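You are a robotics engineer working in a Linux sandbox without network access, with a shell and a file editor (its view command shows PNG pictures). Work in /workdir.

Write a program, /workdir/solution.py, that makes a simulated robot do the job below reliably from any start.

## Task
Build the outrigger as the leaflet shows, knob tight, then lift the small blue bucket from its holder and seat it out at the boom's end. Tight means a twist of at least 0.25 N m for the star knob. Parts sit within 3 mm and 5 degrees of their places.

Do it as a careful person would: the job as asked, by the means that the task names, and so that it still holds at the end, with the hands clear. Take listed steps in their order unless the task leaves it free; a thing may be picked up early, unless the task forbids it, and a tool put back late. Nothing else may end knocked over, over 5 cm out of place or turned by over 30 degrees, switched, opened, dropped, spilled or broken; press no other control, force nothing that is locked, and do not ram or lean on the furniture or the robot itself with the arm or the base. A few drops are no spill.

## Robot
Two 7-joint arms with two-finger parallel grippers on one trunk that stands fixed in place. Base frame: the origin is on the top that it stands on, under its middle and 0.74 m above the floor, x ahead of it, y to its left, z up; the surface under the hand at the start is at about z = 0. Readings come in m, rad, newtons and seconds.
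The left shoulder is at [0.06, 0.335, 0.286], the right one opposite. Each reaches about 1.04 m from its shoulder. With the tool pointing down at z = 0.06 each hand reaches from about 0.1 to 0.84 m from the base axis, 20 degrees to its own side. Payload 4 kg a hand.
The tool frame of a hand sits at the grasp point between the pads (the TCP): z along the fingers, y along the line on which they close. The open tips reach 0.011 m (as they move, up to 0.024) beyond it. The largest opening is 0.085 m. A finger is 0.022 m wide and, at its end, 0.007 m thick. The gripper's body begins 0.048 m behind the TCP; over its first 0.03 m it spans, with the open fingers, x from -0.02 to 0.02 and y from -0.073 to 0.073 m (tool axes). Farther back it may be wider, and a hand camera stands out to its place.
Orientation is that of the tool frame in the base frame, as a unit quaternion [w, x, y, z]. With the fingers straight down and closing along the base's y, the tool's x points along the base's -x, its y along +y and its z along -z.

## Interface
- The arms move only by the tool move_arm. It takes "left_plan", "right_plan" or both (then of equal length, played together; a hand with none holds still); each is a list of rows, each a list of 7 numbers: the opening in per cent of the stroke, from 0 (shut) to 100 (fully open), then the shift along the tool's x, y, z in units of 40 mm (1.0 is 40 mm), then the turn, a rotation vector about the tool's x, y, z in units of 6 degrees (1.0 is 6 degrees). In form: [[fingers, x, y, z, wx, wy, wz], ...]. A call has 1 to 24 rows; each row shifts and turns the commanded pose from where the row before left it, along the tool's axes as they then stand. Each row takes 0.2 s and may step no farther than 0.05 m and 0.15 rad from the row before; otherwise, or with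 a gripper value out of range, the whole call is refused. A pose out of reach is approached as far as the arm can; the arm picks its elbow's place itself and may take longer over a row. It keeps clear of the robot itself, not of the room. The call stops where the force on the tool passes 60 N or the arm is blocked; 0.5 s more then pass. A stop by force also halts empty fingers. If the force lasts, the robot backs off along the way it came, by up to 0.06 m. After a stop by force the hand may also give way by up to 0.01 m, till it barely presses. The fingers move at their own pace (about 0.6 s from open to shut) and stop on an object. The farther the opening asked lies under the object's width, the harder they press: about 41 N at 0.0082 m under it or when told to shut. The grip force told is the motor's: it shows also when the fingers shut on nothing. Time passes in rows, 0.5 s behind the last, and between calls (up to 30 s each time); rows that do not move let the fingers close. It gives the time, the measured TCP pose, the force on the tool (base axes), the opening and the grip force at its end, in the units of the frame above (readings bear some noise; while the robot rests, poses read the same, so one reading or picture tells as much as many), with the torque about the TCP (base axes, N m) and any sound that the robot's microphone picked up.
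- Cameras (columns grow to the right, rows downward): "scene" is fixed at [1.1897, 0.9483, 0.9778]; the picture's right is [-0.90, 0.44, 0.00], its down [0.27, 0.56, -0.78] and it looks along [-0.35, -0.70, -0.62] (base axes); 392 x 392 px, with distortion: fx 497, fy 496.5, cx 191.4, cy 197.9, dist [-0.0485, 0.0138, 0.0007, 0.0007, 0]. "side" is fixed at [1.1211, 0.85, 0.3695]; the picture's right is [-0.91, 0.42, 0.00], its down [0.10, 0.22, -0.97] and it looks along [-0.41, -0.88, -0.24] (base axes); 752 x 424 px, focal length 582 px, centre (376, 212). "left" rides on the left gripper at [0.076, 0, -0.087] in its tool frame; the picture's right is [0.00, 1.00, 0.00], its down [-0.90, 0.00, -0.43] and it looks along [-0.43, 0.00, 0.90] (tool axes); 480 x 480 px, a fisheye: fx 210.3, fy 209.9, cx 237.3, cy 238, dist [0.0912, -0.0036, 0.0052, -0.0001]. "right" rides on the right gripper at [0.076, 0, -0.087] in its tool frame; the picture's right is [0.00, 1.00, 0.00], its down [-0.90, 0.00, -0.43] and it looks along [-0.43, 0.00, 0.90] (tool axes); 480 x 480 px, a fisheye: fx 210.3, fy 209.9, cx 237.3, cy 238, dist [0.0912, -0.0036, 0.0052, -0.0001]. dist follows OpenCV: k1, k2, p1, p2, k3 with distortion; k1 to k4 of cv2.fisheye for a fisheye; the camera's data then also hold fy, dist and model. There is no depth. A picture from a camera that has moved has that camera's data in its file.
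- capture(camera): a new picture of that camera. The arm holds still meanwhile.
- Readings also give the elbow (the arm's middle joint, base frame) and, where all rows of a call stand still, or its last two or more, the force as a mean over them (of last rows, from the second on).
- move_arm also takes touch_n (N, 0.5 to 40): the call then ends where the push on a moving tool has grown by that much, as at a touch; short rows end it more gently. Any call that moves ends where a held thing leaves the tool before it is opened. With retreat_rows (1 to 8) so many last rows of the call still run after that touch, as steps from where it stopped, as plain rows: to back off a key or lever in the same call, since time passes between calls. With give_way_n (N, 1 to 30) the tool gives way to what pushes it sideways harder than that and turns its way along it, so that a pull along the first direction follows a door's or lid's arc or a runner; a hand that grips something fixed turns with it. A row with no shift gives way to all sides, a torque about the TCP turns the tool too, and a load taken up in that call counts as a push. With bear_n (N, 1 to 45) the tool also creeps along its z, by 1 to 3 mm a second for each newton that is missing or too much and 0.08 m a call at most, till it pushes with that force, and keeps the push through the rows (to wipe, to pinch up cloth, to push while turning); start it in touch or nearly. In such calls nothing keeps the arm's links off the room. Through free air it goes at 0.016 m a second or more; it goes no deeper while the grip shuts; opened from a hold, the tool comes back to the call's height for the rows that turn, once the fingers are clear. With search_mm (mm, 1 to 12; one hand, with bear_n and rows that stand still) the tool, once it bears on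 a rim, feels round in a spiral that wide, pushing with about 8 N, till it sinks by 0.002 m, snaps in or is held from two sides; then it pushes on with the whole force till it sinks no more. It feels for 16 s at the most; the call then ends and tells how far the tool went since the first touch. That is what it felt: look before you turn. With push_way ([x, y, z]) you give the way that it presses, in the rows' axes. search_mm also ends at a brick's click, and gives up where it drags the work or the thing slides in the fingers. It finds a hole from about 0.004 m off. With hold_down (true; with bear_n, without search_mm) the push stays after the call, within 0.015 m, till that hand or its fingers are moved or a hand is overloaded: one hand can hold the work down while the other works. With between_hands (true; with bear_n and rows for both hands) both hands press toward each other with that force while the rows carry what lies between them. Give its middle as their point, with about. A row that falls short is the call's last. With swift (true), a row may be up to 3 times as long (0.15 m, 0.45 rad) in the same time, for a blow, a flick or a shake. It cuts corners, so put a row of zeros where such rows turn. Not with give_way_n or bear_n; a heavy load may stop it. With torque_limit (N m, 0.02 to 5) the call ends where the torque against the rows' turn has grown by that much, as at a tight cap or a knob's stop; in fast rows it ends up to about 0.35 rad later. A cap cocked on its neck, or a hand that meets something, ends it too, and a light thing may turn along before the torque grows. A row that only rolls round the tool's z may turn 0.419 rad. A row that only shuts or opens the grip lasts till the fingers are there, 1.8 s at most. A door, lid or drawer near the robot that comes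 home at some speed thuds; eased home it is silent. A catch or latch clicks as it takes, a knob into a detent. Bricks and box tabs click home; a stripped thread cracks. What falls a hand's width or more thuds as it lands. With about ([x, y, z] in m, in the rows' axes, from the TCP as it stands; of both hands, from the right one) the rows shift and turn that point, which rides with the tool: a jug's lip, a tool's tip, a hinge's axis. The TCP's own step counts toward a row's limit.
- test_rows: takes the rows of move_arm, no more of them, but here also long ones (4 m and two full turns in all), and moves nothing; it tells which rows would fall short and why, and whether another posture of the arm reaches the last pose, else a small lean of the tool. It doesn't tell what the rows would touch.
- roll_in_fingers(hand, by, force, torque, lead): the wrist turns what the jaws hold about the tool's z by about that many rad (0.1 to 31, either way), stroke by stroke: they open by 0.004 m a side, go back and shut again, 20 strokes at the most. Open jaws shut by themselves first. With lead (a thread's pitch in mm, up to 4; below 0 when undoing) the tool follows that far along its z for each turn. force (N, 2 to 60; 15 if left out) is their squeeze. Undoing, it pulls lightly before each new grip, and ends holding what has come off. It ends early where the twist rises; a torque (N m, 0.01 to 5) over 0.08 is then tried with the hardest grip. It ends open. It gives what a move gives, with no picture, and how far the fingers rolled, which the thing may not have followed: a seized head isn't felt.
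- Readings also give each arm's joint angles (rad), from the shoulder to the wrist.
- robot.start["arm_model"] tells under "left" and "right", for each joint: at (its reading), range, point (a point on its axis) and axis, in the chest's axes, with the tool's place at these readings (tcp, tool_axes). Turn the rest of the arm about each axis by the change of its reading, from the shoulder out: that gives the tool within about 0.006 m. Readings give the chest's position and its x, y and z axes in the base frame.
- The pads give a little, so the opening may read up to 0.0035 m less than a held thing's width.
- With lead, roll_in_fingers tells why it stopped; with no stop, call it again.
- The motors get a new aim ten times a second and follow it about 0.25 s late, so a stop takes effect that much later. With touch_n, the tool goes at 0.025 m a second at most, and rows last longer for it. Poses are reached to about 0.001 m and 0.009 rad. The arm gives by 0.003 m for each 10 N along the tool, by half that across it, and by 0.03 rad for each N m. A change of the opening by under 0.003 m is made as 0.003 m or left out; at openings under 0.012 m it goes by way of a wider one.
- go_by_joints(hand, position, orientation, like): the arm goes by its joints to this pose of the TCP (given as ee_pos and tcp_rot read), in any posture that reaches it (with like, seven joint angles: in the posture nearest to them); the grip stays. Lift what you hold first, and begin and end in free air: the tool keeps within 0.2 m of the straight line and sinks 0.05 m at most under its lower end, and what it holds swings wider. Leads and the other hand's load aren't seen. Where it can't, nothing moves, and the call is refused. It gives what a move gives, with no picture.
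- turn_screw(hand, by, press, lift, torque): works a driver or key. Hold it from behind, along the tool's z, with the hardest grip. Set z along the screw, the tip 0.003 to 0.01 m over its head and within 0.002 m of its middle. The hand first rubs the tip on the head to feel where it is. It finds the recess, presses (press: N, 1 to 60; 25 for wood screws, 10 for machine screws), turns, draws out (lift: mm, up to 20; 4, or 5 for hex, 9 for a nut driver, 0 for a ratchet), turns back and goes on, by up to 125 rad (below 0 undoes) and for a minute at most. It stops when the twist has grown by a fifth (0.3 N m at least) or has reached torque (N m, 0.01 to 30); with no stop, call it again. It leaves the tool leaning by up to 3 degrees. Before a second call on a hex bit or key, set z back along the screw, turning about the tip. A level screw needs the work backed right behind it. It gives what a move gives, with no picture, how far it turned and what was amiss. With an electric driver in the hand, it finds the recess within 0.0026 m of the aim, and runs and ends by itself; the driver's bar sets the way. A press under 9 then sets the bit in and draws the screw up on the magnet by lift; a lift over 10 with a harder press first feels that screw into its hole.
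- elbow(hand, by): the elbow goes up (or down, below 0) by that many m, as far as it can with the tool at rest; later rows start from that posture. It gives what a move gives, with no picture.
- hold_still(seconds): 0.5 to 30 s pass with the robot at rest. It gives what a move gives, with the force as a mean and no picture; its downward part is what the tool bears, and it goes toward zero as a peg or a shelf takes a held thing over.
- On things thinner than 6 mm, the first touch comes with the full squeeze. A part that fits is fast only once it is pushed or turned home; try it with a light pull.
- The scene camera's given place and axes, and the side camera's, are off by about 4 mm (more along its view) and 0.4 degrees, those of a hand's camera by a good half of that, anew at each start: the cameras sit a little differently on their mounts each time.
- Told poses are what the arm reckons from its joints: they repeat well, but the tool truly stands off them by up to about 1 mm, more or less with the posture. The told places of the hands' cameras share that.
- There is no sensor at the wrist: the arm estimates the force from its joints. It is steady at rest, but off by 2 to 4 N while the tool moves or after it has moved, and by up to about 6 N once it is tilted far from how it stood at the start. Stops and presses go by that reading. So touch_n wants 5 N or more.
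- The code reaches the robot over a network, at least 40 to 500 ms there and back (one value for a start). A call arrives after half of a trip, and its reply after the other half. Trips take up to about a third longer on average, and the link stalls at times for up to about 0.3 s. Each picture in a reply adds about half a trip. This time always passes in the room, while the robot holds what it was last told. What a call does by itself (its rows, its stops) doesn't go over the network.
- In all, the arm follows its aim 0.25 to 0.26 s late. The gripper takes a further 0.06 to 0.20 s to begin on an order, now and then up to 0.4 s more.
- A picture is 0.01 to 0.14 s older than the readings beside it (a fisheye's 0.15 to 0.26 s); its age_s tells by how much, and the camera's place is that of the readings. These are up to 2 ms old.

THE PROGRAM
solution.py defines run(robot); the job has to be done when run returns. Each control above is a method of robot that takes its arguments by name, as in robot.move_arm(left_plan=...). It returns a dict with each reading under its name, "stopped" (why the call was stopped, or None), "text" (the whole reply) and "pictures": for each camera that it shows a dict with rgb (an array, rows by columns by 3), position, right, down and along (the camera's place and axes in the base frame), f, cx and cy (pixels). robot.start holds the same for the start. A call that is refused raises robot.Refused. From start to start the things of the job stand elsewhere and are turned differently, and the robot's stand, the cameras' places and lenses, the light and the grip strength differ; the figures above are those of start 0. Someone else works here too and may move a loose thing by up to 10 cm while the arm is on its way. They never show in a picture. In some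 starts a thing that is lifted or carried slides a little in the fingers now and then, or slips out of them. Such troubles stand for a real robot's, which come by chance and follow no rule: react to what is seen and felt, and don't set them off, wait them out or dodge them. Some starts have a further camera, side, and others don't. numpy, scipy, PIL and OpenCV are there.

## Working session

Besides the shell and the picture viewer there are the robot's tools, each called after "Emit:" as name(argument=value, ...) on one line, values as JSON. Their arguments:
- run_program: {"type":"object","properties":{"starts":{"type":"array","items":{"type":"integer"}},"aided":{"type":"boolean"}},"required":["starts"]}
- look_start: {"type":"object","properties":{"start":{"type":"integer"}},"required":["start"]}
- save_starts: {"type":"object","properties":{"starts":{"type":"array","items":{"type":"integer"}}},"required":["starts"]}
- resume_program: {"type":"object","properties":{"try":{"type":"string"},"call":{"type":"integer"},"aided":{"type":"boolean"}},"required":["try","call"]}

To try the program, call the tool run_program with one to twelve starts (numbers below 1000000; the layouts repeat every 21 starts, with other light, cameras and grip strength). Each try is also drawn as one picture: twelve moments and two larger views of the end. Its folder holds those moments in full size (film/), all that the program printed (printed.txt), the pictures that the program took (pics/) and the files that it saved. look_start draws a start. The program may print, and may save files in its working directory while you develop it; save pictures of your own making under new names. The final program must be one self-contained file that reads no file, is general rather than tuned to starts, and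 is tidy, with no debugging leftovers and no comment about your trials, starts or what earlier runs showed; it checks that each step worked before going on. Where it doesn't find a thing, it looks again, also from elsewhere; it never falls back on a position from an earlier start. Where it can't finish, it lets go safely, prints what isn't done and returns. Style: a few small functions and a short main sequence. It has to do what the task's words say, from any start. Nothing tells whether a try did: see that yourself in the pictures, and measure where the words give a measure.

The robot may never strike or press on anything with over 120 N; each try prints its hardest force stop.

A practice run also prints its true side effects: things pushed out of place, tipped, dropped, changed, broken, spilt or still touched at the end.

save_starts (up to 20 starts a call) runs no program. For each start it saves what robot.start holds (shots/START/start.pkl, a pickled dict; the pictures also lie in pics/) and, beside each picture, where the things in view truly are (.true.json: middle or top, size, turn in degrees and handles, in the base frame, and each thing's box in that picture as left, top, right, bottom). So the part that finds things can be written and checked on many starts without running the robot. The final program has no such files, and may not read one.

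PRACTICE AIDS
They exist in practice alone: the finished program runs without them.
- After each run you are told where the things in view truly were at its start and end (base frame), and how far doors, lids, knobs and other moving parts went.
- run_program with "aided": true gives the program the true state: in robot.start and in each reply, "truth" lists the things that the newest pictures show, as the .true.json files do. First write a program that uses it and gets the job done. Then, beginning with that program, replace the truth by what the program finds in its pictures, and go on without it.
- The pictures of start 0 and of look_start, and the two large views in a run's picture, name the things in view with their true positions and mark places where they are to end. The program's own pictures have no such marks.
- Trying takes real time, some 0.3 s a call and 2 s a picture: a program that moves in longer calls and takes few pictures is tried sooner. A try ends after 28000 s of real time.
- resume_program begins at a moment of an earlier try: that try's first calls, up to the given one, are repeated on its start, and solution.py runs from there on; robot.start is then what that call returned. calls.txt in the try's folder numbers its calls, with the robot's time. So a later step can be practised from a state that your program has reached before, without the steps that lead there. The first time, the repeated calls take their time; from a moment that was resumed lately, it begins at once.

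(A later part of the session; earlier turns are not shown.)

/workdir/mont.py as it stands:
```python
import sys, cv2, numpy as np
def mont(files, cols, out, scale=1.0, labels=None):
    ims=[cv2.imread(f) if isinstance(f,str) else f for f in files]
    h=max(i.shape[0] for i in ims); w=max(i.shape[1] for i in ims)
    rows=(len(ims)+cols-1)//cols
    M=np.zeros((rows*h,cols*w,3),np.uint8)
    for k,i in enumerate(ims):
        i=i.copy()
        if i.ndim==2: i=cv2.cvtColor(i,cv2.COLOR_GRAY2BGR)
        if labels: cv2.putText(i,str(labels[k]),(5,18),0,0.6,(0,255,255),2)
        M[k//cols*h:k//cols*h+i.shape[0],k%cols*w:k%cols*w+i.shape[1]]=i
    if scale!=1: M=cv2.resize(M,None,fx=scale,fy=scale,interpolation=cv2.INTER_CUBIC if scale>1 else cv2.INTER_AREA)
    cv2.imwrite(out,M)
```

```bash
cd /workdir; cat > xlib.py <<'EOF'
import numpy as np, pickle, os, sys, time
from scipy.spatial.transform import Rotation as Rot
LOG = None
def log(*a):
    with open('log.txt', 'a') as f: print(*a, file=f)
def pose(r, hand):
    q = r[hand + '_tcp_rot']
    return np.array(r[hand + '_ee_pos'], float), Rot.from_quat([q[1], q[2], q[3], q[0]]).as_matrix()
def down(yaw, pitch=0):
    return Rot.from_euler('z', yaw, degrees=True).as_matrix() @ np.diag([-1., 1, -1]) @ Rot.from_euler('y', pitch, degrees=True).as_matrix()
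class Arm:
    def __init__(s, robot, hand):
        s.robot, s.hand, s.r, s.g = robot, hand, robot.start, 100
        s.shots = []
    def rows(s, p, R, step=0.04):
        p0, R0 = pose(s.r, s.hand)
        p = np.array(p, float)
        w = Rot.from_matrix(R0.T @ R).as_rotvec()
        n = int(max(1, np.ceil(np.linalg.norm(p - p0) / step), np.ceil(np.linalg.norm(w) / 0.14)))
        rows = []
        for k in range(n):
            Rk = R0 @ Rot.from_rotvec(w * k / n).as_matrix()
            rows.append([s.g, *map(float, Rk.T @ (p - p0) / n / 0.04), *map(float, np.degrees(w / n) / 6)])
        return rows
    def move(s, rows, **kw):
        s.r = s.robot.move_arm(**{s.hand + '_plan': rows}, **kw)
        return s.r
    def go(s, p, R=None, step=0.04, **kw):
        if R is None: R = pose(s.r, s.hand)[1]
        rows = s.rows(p, R, step)
        for k in range(0, len(rows), 24): s.move(rows[k:k + 24], **kw)
        p1, R1 = pose(s.r, s.hand)
        log('go', np.round(p, 4), 'err', np.round((p1 - p) * 1000, 1), np.round(np.degrees(Rot.from_matrix(R1 @ R.T).as_rotvec()), 2), s.r['stopped'], s.r[s.hand + '_joint angles'], 'F', s.r[s.hand + '_force'], 'w', s.r[s.hand + '_gripper_width'])
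    def grip(s, g):
        s.g = g
        s.move([[g, 0, 0, 0, 0, 0, 0]])
        log('grip', g, s.r[s.hand + '_gripper_width'], s.r[s.hand + '_grip_force'], s.r[s.hand + '_force'], s.r['stopped'])
    def cap(s, tag=''):
        r = s.robot.capture(camera=s.hand)
        s.shots.append(dict(tag=tag, pic=r['pictures'][s.hand], pose=pose(s.r, s.hand), width=s.r[s.hand + '_gripper_width'], q=s.r[s.hand + '_joint angles'], truth=r.get('truth')))
        pickle.dump(s.shots, open(s.hand + '.pkl', 'wb'))
        return r
EOF
cat > solution.py <<'EOF'
import sys; sys.path.insert(0, '/workdir')
from xlib import *
def run(robot):
    a = Arm(robot, 'right')
    a.go([0.6, -0.2, 0.3], down(0))
    a.go([0.6, -0.2, 0.25], down(-90))
    a.go([0.6, -0.2, 0.25], down(-171)); a.cap('leaflet')
    for y in (-0.32, -0.2, -0.08):
        a.go([0.47 - (y + 0.2) * 0.158, y, 0.21], down(-171, -20)); a.cap('leaflet')
        a.go([0.51 - (y + 0.2) * 0.158, y, 0.12], down(-171, -15)); a.cap('leaflet')
    a.go([0.6, -0.2, 0.15], down(-171)); a.cap('mid')
    for yaw in (-180, -90, 0):
        d = np.array([np.cos(np.radians(yaw)), np.sin(np.radians(yaw)), 0])
        a.go(np.array([0.62, -0.22, 0.11]) + 0.03 * d, down(yaw)); a.cap('base')
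        a.go(np.array([0.528, -0.121, 0.08]) + 0.03 * d, down(yaw)); a.cap('riser')
        a.go(np.array([0.6, -0.18, 0.13]), down(yaw))
    a.go([0.74, -0.25, 0.05], down(0, -8)); a.cap('boom')
    a.go([0.74, -0.15, 0.05], down(0, -15)); a.cap('boom')
    a.go([0.74, -0.03, 0.05], down(0, -22)); a.cap('boom')
    a.go([0.74, -0.2, 0.1], down(0, -15))
    a.go([0.785, -0.427, 0.04], down(0, -12)); a.cap('knob')
    a.go([0.76, -0.427, 0.2], down(0, -12))
    a.go([0.63, -0.473, 0.22], down(0)); a.cap('bucket')
    a.go([0.63, -0.473, 0.22], down(-90)); a.cap('bucket')
    a.go([0.66, -0.473, 0.2], down(-180)); a.cap('bucket')
    a.go([0.55, -0.4, 0.35], down(-180))
    b = Arm(robot, 'left')
    for yaw in (0, -90, -180):
        d = np.array([np.cos(np.radians(yaw)), np.sin(np.radians(yaw)), 0])
        b.go(np.array([0.529, 0.314, 0.09]) + 0.03 * d, down(yaw)); b.cap('cross')
        b.go(np.array([0.69, 0.24, 0.09]) + 0.02 * d, down(yaw)); b.cap('sleeve')
EOF
```

```text
(no output)
```

Emit:
run_program(starts=[0])

```text
start 0: the program ran to its end; ended at 70 s after 62 calls; force stops 0; side effects: none; picture: runs/006_start0/film.png
truly, at the start (base frame, m): riser block middle [0.528, -0.121, 0.016], turned 89.0 degrees; boom middle [0.755, -0.159, 0.013], turned 93.0 degrees; carrier cross middle [0.529, 0.314, 0.024], turned -159.0 degrees; small bucket middle [0.596, -0.473, 0.082], turned 93.0 degrees; guide sleeve middle [0.854, -0.022, 0.029], turned -43.0 degrees; guide sleeve middle [0.843, 0.149, 0.029], turned -10.0 degrees; guide sleeve middle [0.691, 0.119, 0.029], turned -63.0 degrees; guide sleeve middle [0.708, 0.253, 0.029], turned -96.0 degrees; star knob middle [0.773, -0.427, 0.009], turned -78.0 degrees; outrigger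 leaflet middle [0.356, -0.217, 0.133], turned 99.0 degrees; small bucket handle middle [0.65, -0.47, 0.109], turned to -25.0 degrees (shut -25.0, open 205.0); small bucket holder middle [0.596, -0.473, 0.03], turned 93.0 degrees; calculator middle [0.31, 0.35, 0.01], turned 104.0 degrees
truly, at the end (base frame, m): riser block middle [0.528, -0.121, 0.016], turned 89.0 degrees; boom middle [0.755, -0.159, 0.013], turned 93.0 degrees; carrier cross middle [0.529, 0.314, 0.024], turned -159.0 degrees; small bucket middle [0.596, -0.472, 0.082], turned 93.0 degrees; guide sleeve middle [0.854, -0.022, 0.029], turned -43.0 degrees; guide sleeve middle [0.843, 0.149, 0.029], turned -10.0 degrees; guide sleeve middle [0.691, 0.119, 0.029], turned -63.0 degrees; guide sleeve middle [0.708, 0.253, 0.029], turned -96.0 degrees; star knob middle [0.773, -0.427, 0.009], turned -78.0 degrees; peg strip middle [0.78, 0.16, 0.013], turned 90.0 degrees; small bucket handle middle [0.65, -0.47, 0.109], turned to -25.0 degrees (shut -25.0, open 205.0); calculator middle [0.31, 0.35, 0.01], turned 104.0 degrees; small bucket holder middle [0.596, -0.473, 0.03], turned 93.0 degrees; outrigger leaflet middle [0.356, -0.217, 0.133], turned 99.0 degrees; light switch rocker middle [0.65, -0.785, 0.453], turned to 7.0 degrees (shut -7.0, open 7.0)
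truly, parts that move: small bucket handle turns from -25 (shut) to 205 (open) degrees: -25 at the start, -25 to -25 on the way, -25 at the end; light switch rocker turns from -7 (shut) to 7 (open) degrees: 7 at the start, 7 to 7 on the way, 7 at the end
```

```bash
cd /workdir; cat runs/006_start0/log.txt | cut -c1-200; cat > cam.py <<'EOF'
import numpy as np, cv2
def project(pic, P):
    P=np.asarray(P,float)
    c=(P-pic['position'])@np.array([pic['right'],pic['down'],pic['along']]).T
    x,y,z=c[...,0],c[...,1],c[...,2]
    r=np.hypot(x,y)+1e-12
    if pic.get('model')=='fisheye':
        t=np.arctan2(r,z); k=pic['dist']
        d=t*(1+k[0]*t**2+k[1]*t**4+k[2]*t**6+k[3]*t**8)
        u,v=x/r*d,y/r*d
    else:
        u,v=x/z,y/z
        if 'dist' in pic:
            k1,k2,p1,p2,k3=pic['dist']; q=u*u+v*v; s=1+k1*q+k2*q*q+k3*q**3
            u,v=u*s+2*p1*u*v+p2*(q+2*u*u),v*s+p1*(q+2*v*v)+2*p2*u*v
    return np.stack([pic['f']*u+pic['cx'],pic.get('fy',pic['f'])*v+pic['cy']],-1)
def plane(pic,origin,ex,ey,w,h,res):
    a=(np.arange(int(w/res))+.5)*res-w/2; b=(np.arange(int(h/res))+.5)*res-h/2
    P=np.asarray(origin)+a[None,:,None]*np.asarray(ex)+b[:,None,None]*np.asarray(ey)
    uv=project(pic,P).astype(np.float32)
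    return cv2.remap(pic['rgb'][...,::-1],uv[...,0],uv[...,1],cv2.INTER_CUBIC)
EOF
python3 -c "
from mont import *
import pickle
S=pickle.load(open('runs/006_start0/right.pkl','rb'))
mont([s['pic']['rgb'][...,::-1] for s in S[1:7]],3,'v/a.png',scale=1.35)
"
```

```text
go [ 0.6 -0.2  0.3] err [ 0.   0.  -0.9] [0.11 0.23 0.11] None [-0.143, 0.763, -0.915, 0.998, 0.576, 1.611, 2.557] F [0.7, -0.2, 0.1] w 0.0853
go [ 0.6  -0.2   0.25] err [-0.2  0.4  0.3] [-0.24 -0.08 -0.16] None [-0.026, 0.691, -0.538, 1.14, 0.342, 1.396, 1.101] F [1.4, 1.8, 0.2] w 0.0853
go [ 0.6  -0.2   0.25] err [-0.4  0.4  0.7] [ 0.12 -0.11 -0.28] None [0.117, 0.644, -0.23, 1.147, 0.138, 1.365, -0.178] F [1.9, -0.4, -0.1] w 0.0853
go [ 0.489 -0.32   0.21 ] err [ 0.6 -1.5 -0.4] [ 0.   -0.13  0.2 ] None [-0.07, 0.637, -0.202, 1.353, 0.136, 1.51, 0.014] F [1.1, 1.7, 1.5] w 0.0853
go [ 0.529 -0.32   0.12 ] err [-0.4  0.9  0.3] [-0.06  0.1   0.26] None [-0.063, 0.764, -0.187, 1.401, 0.155, 1.255, 0.003] F [0.6, 0.4, 0.5] w 0.0853
go [ 0.47 -0.2   0.21] err [0.8 0.3 0.4] [-0.15 -0.14 -0.  ] None [0.131, 0.648, -0.26, 1.344, 0.087, 1.511, -0.23] F [2.3, 0.0, -0.1] w 0.0853
go [ 0.51 -0.2   0.12] err [-0.2 -0.4 -0.4] [ 0.22  0.46 -0.01] None [0.127, 0.771, -0.234, 1.398, 0.122, 1.255, -0.215] F [0.7, 1.5, -0.7] w 0.0853
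go [ 0.451 -0.08   0.21 ] err [-0.4  1.   0.3] [ 0.07 -0.35 -0.15] None [0.353, 0.707, -0.271, 1.234, 0.033, 1.534, -0.442] F [0.7, 0.9, -1.1] w 0.0853
go [ 0.491 -0.08   0.12 ] err [ 0.4 -1.3 -0.8] [-0.25  0.43 -0.06] None [0.346, 0.827, -0.237, 1.283, 0.08, 1.302, -0.407] F [0.8, 1.8, 0.4] w 0.0853
go [ 0.6  -0.2   0.15] err [-0.1  0.9  0.2] [ 0.12 -0.11 -0.05] None [0.126, 0.728, -0.201, 1.328, 0.148, 1.1, -0.187] F [0.7, 0.3, 1.2] w 0.0853
go [ 0.59 -0.22  0.11] err [ 0.1 -0.1 -0.2] [-0.11 -0.   -0.  ] None [0.115, 0.745, -0.154, 1.435, 0.127, 0.97, -0.3] F [-0.5, 0.5, -0.5] w 0.0853
go [ 0.498 -0.121  0.08 ] err [-0.4  0.  -0.5] [ 0.11 -0.34 -0.  ] None [0.339, 0.686, -0.162, 1.688, 0.15, 0.771, -0.572] F [0.1, 1.1, 1.4] w 0.0853
go [ 0.6  -0.18  0.13] err [ 0.7 -0.1  0.6] [0.23 0.34 0.11] None [0.173, 0.764, -0.173, 1.319, 0.129, 1.075, -0.358] F [2.8, 1.1, 2.2] w 0.0853
go [ 0.62 -0.25  0.11] err [-0.3  0.3  0. ] [-0.32 -0.32  0.16] None [-0.134, 0.855, -0.539, 1.326, 0.463, 1.08, 1.105] F [-1.0, 1.1, -1.5] w 0.0853
go [ 0.528 -0.151  0.08 ] err [-0.2  0.4  0.8] [ 0.16  0.   -0.16] None [0.035, 0.782, -0.543, 1.609, 0.485, 0.885, 0.808] F [1.2, 0.4, 1.5] w 0.0853
go [ 0.6  -0.18  0.13] err [ 1.1  0.1 -0.1] [-0.    0.32 -0.08] None [-0.021, 0.833, -0.564, 1.307, 0.449, 1.133, 0.986] F [0.5, 0.6, 1.4] w 0.0853
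go [ 0.65 -0.22  0.11] err [-0.1  0.3 -0.8] [ 0.   -0.34  0.11] None [-0.185, 1.025, -0.869, 1.161, 0.756, 1.264, 2.505] F [2.0, -0.2, 0.6] w 0.0853
go [ 0.558 -0.121  0.08 ] err [-0.9 -0.2  1.2] [ 0.   -0.23  0.  ] None [-0.052, 0.96, -0.869, 1.454, 0.785, 1.093, 2.169] F [0.2, -0.4, -1.0] w 0.0853
go [ 0.6  -0.18  0.13] err [1.5 0.3 0.1] [0.   0.57 0.  ] None [-0.159, 0.946, -0.908, 1.293, 0.733, 1.251, 2.375] F [0.8, 0.9, -0.8] w 0.0853
go [ 0.74 -0.25  0.05] err [-0.1 -0.5  0. ] [-0.13 -0.15  0.22] None [-0.175, 1.175, -0.813, 0.993, 0.866, 1.124, 2.592] F [0.2, 1.0, 1.9] w 0.0853
go [ 0.74 -0.15  0.05] err [ 0.5 -0.8  0.2] [-0.21 -0.06 -0.14] None [-0.017, 1.143, -0.77, 1.079, 0.962, 0.99, 2.335] F [1.1, 1.0, 0.1] w 0.0853
go [ 0.74 -0.03  0.05] err [ 0.3  0.3 -0.3] [ 0.29  0.32 -0.29] None [0.225, 1.162, -0.681, 1.009, 1.026, 0.937, 2.119] F [1.9, -0.8, 0.8] w 0.0853
go [ 0.74 -0.2   0.1 ] err [-0.5  0.8  0.5] [ 0.33 -0.17  0.16] None [-0.124, 1.058, -0.812, 1.114, 0.906, 1.031, 2.436] F [0.1, 1.1, 0.4] w 0.0853
go [ 0.785 -0.427  0.04 ] err [ 0.9 -0.2  2.1] [-0.33 -0.29 -0.15] None [-0.403, 1.253, -0.843, 0.84, 0.883, 1.1, 2.909] F [2.1, 1.7, 0.5] w 0.0853
go [ 0.76  -0.427  0.2  ] err [ 0.3 -1.  -1.8] [-0.14  0.29  0.22] None [-0.421, 1.052, -0.929, 0.768, 0.805, 1.365, 2.974] F [1.4, 0.6, 2.4] w 0.0853
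go [ 0.63  -0.473  0.22 ] err [-0.2  0.3  0.5] [ 0.23  0.   -0.23] None [-0.625, 0.902, -0.953, 1.038, 0.693, 1.491, 2.983] F [1.1, 2.9, -1.0] w 0.0853
go [ 0.63  -0.473  0.22 ] err [-0.2 -0.1  1.6] [-0.08 -0.24  0.16] None [-0.531, 0.813, -0.654, 1.049, 0.466, 1.41, 1.541] F [1.4, 1.0, -0.8] w 0.0853
go [ 0.66  -0.473  0.2  ] err [ 0.   0.8 -1.2] [ 0.23  0.   -0.11] None [-0.347, 0.843, -0.274, 0.941, 0.204, 1.381, 0.122] F [1.2, 1.0, 0.9] w 0.0853
go [ 0.55 -0.4   0.35] err [0.1 0.1 0.5] [-0.23  0.23 -0.  ] None [-0.337, 0.471, -0.347, 1.131, 0.159, 1.567, 0.024] F [0.5, 0.9, 0.1] w 0.0853
go [0.559 0.314 0.09 ] err [-0.2  0.5 -0.5] [0.   0.11 0.11] None [-0.195, 0.726, -0.363, 1.611, 0.314, 0.866, 2.85] F [-1.3, -0.6, -0.4] w 0.0853
go [0.71 0.24 0.09] err [-0.2 -0.4  0.1] [0.11 0.34 0.11] None [0.012, 1.059, -0.353, 0.866, 0.323, 1.265, 2.848] F [-2.0, -0.3, -0.6] w 0.0853
go [0.529 0.284 0.09 ] err [ 77.  -17.2  -0.2] [-0.25 -0.25 38.56] None [-0.431, 1.529, -1.836, 1.401, 1.576, 1.834, 3.063] F [1.8, -1.5, 0.3] w 0.0853
go [0.69 0.22 0.09] err [-84.1  46.5  -0.3] [-0.08 -0.08 38.56] None [-0.429, 1.527, -1.833, 1.4, 1.574, 1.834, 3.061] F [1.8, -2.0, 0.6] w 0.0853
go [0.499 0.314 0.09 ] err [106.9 -47.5  -0.4] [ -0.14  -0.   128.56] None [-0.429, 1.527, -1.833, 1.4, 1.574, 1.834, 3.061] F [1.7, -1.9, 0.5] w 0.0853
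go [0.67 0.24 0.09] err [-64.1  26.5  -0.3] [ -0.14  -0.   128.56] None [-0.429, 1.527, -1.833, 1.4, 1.574, 1.834, 3.061] F [1.6, -2.1, 0.4] w 0.0853
```

View /workdir/v/a.png

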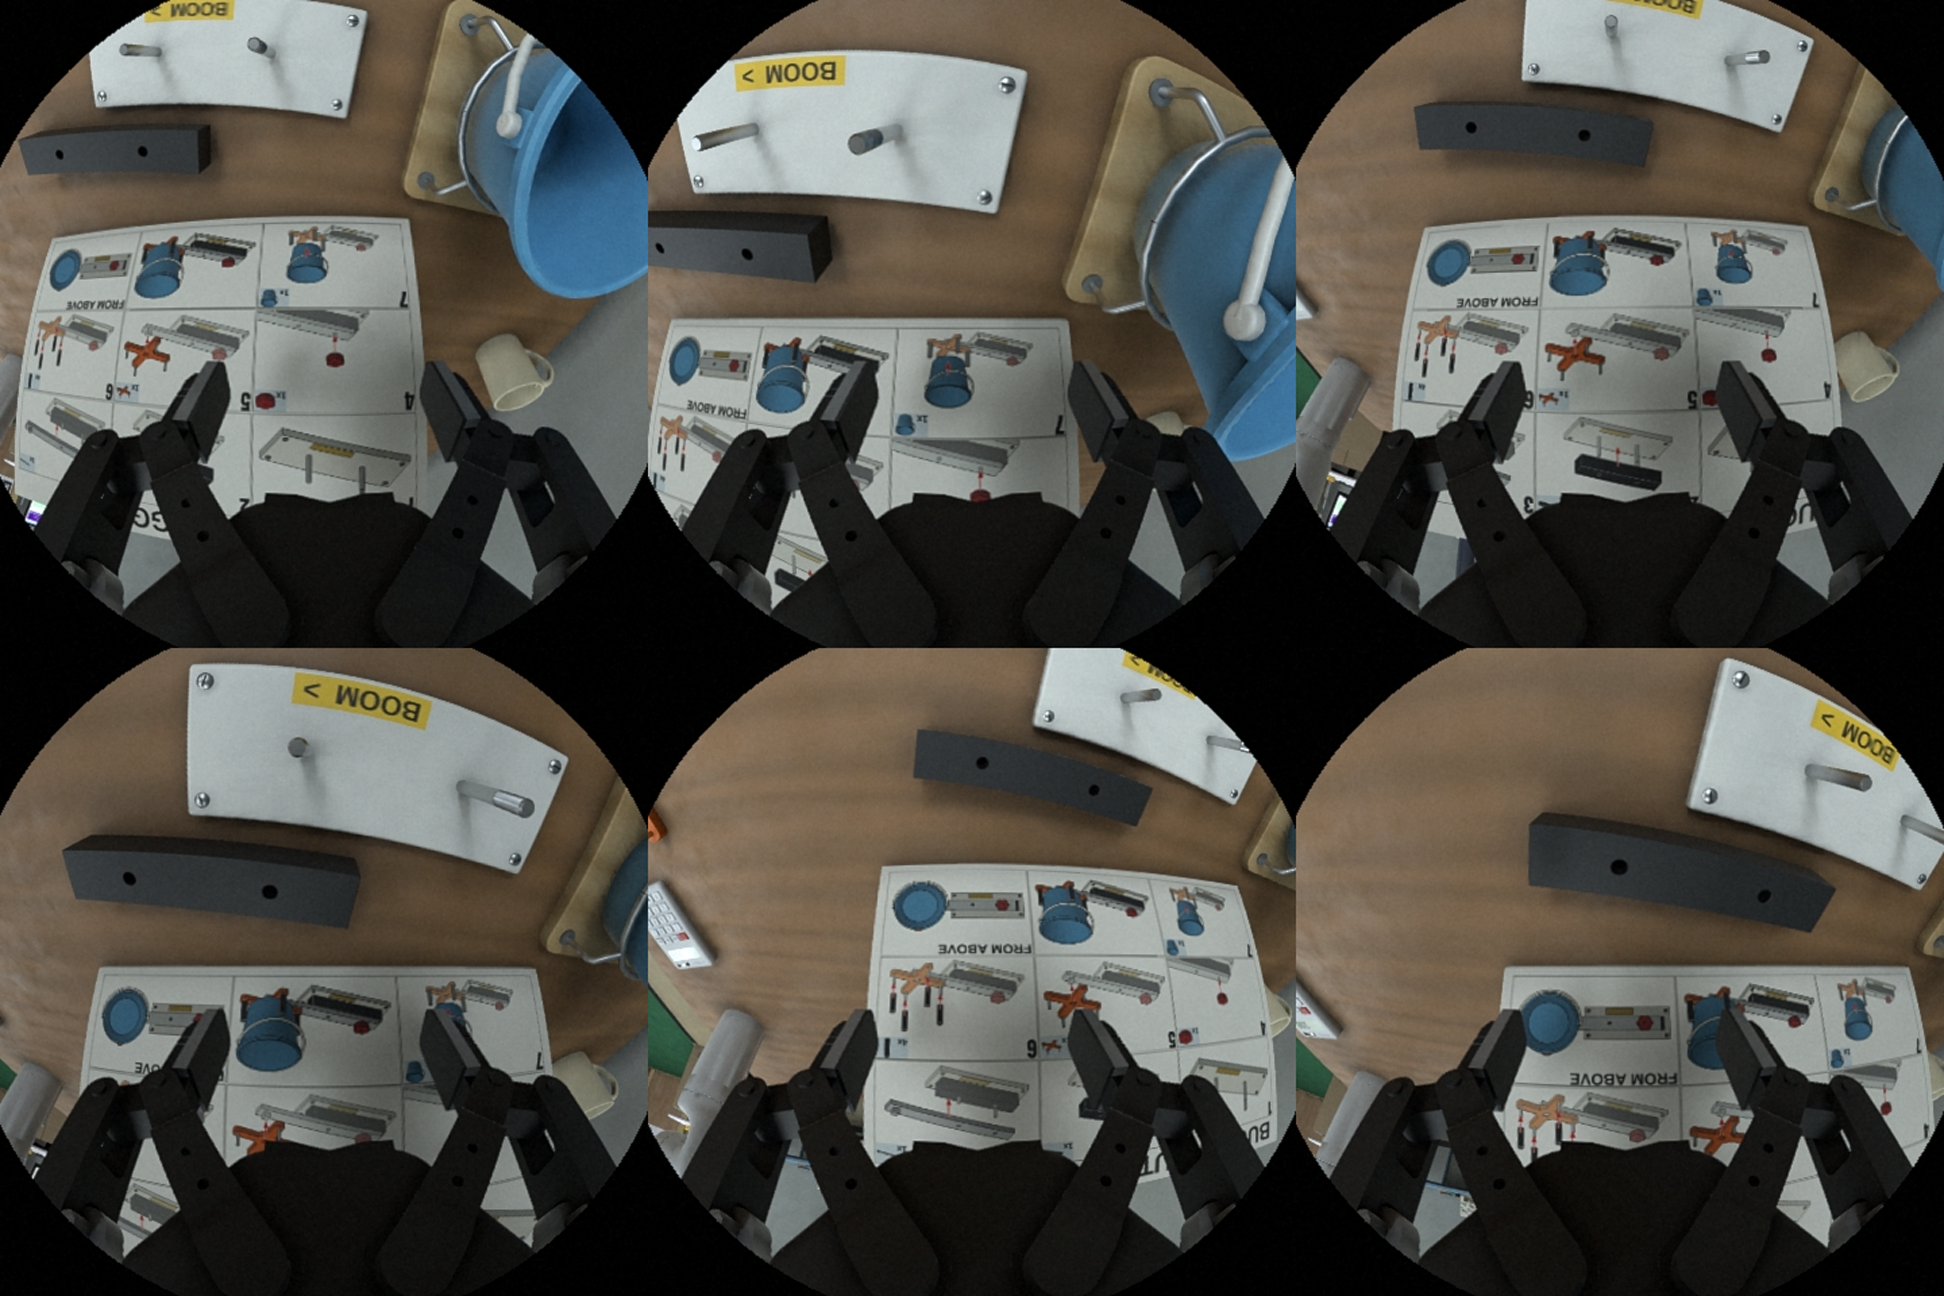

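```bash
cd /workdir; cat > t1.py <<'EOF'
from mont import *
from cam import *
import pickle
S=pickle.load(open('runs/006_start0/right.pkl','rb'))
print([(i,s['tag']) for i,s in enumerate(S)])
a=np.radians(99); ex=np.array([np.cos(a),np.sin(a),0]); n=np.array([np.sin(a),-np.cos(a),0])
foot=np.array([0.356,-0.217,0])+n*0.0965
t=np.radians(58); up=-n*np.cos(t)+np.array([0,0,np.sin(t)])
ims=[plane(S[i]['pic'],foot+up*0.12,ex,-up,0.44,0.26,0.00045) for i in (3,5,2,6)]
mont(ims,2,'v/a.png')
EOF
python3 t1.py
```

```text
[(0, 'leaflet'), (1, 'leaflet'), (2, 'leaflet'), (3, 'leaflet'), (4, 'leaflet'), (5, 'leaflet'), (6, 'leaflet'), (7, 'mid'), (8, 'base'), (9, 'riser'), (10, 'base'), (11, 'riser'), (12, 'base'), (13, 'riser'), (14, 'boom'), (15, 'boom'), (16, 'boom'), (17, 'knob'), (18, 'bucket'), (19, 'bucket'), (20, 'bucket')]
```

View /workdir/v/a.png

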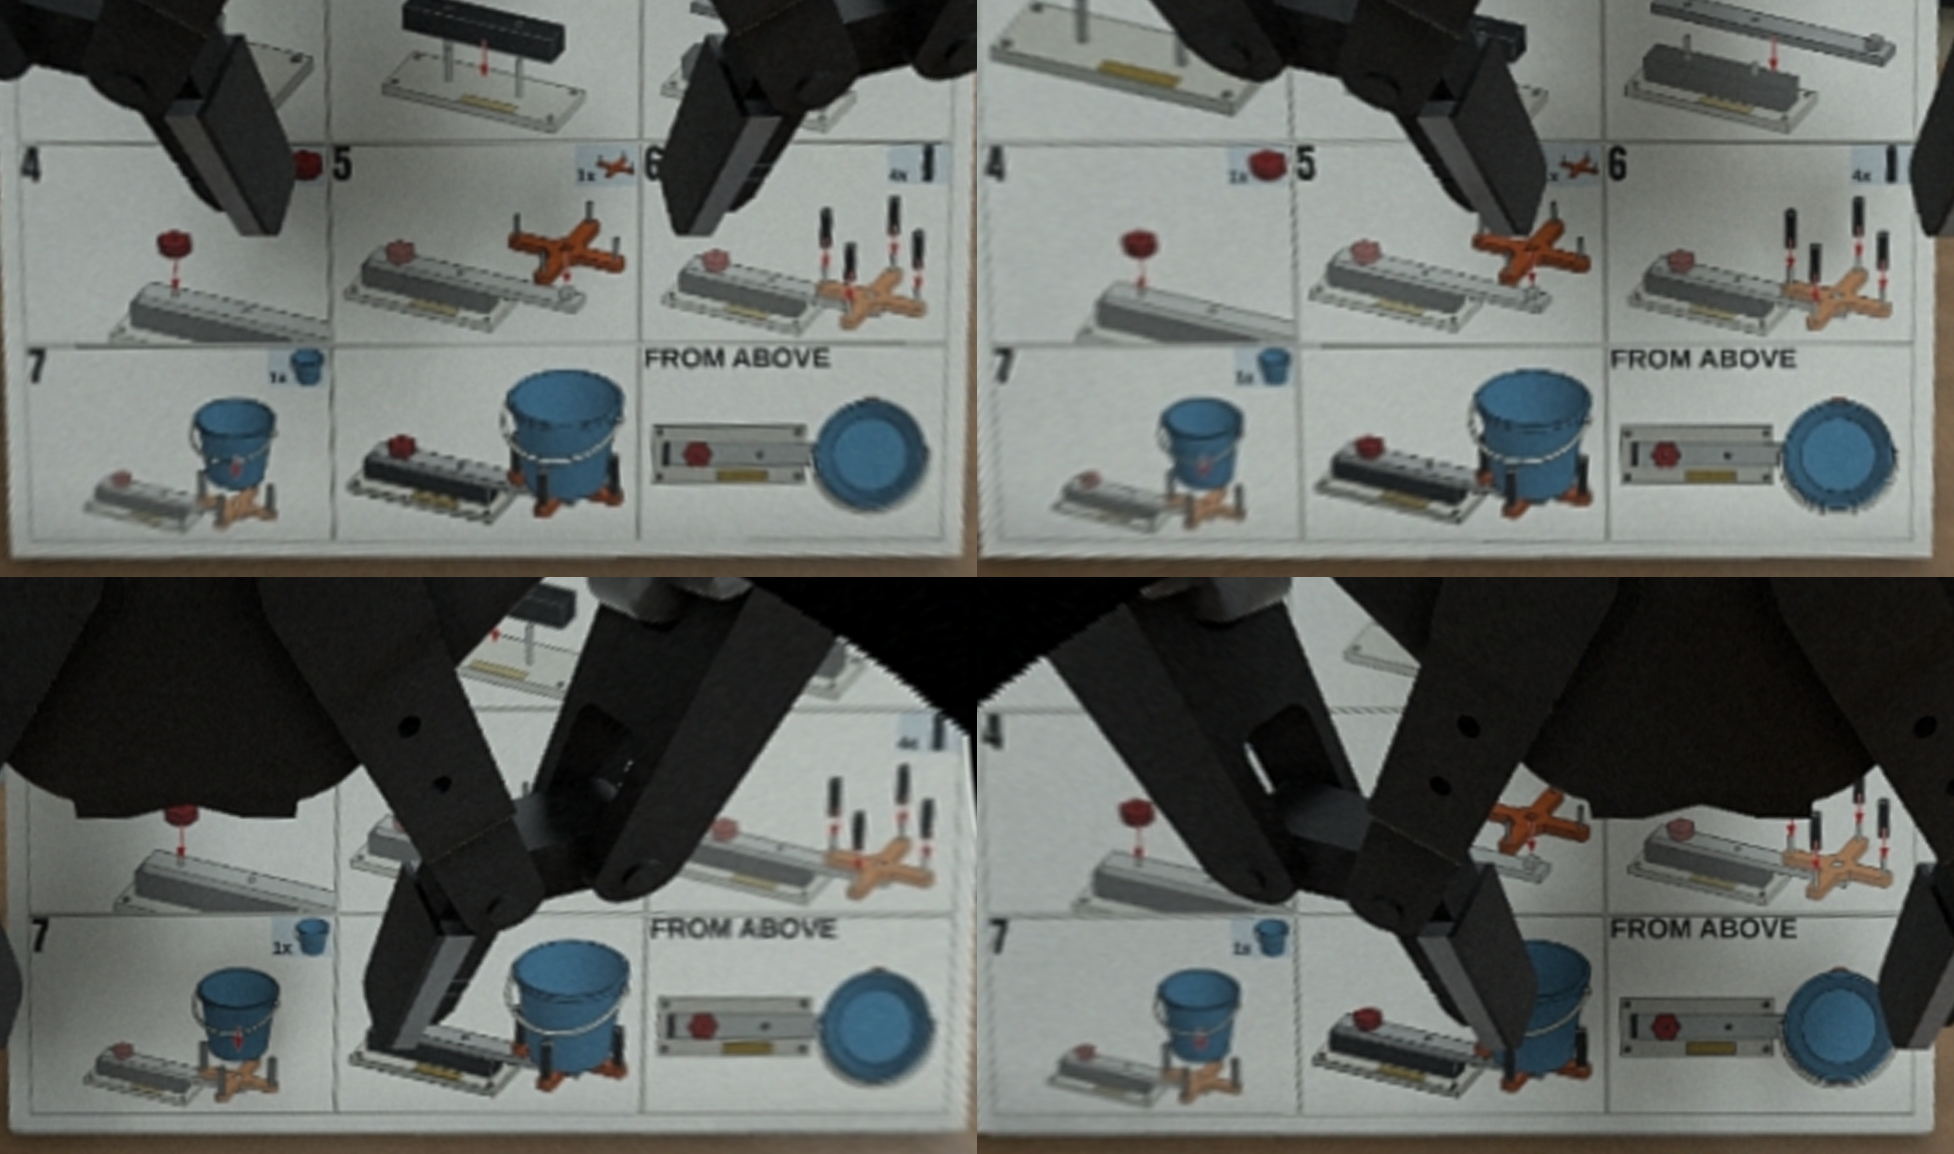

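```bash
cd /workdir; cat > t1.py <<'EOF'
from mont import *
from cam import *
import pickle
S=pickle.load(open('runs/006_start0/right.pkl','rb'))
def grid(im,res,step=0.01):
    im=im.copy(); h,w=im.shape[:2]
    for k in range(-30,31):
        x=int(round(w/2-.5+k*step/res)); y=int(round(h/2-.5+k*step/res)); L=14 if k%5==0 else 6
        cv2.line(im,(x,0),(x,L),(0,255,255),1); cv2.line(im,(0,y),(L,y),(0,255,255),1)
    return im
def top(s,c,yaw,w,h,res=0.00025,g=1.0):
    a=np.radians(yaw)
    im=plane(s['pic'],c,[np.cos(a),np.sin(a),0],[np.sin(a),-np.cos(a),0],w,h,res)
    return grid(np.clip(im*g,0,255).astype(np.uint8),res)
if __name__=='__main__':
    ims=[top(S[i],[0.62,-0.22,0.012],90,0.24,0.11) for i in (8,10,12,4)]+[top(S[i],[0.528,-0.121,0.032],89,0.24,0.07,g=1.6) for i in (9,11,13,6)]
    mont(ims,2,'v/a.png')
    mont([S[i]['pic']['rgb'][...,::-1] for i in (14,15,16,17,18,19)],3,'v/b.png',scale=1.35)
EOF
python3 t1.py
```

```text
(no output)
```

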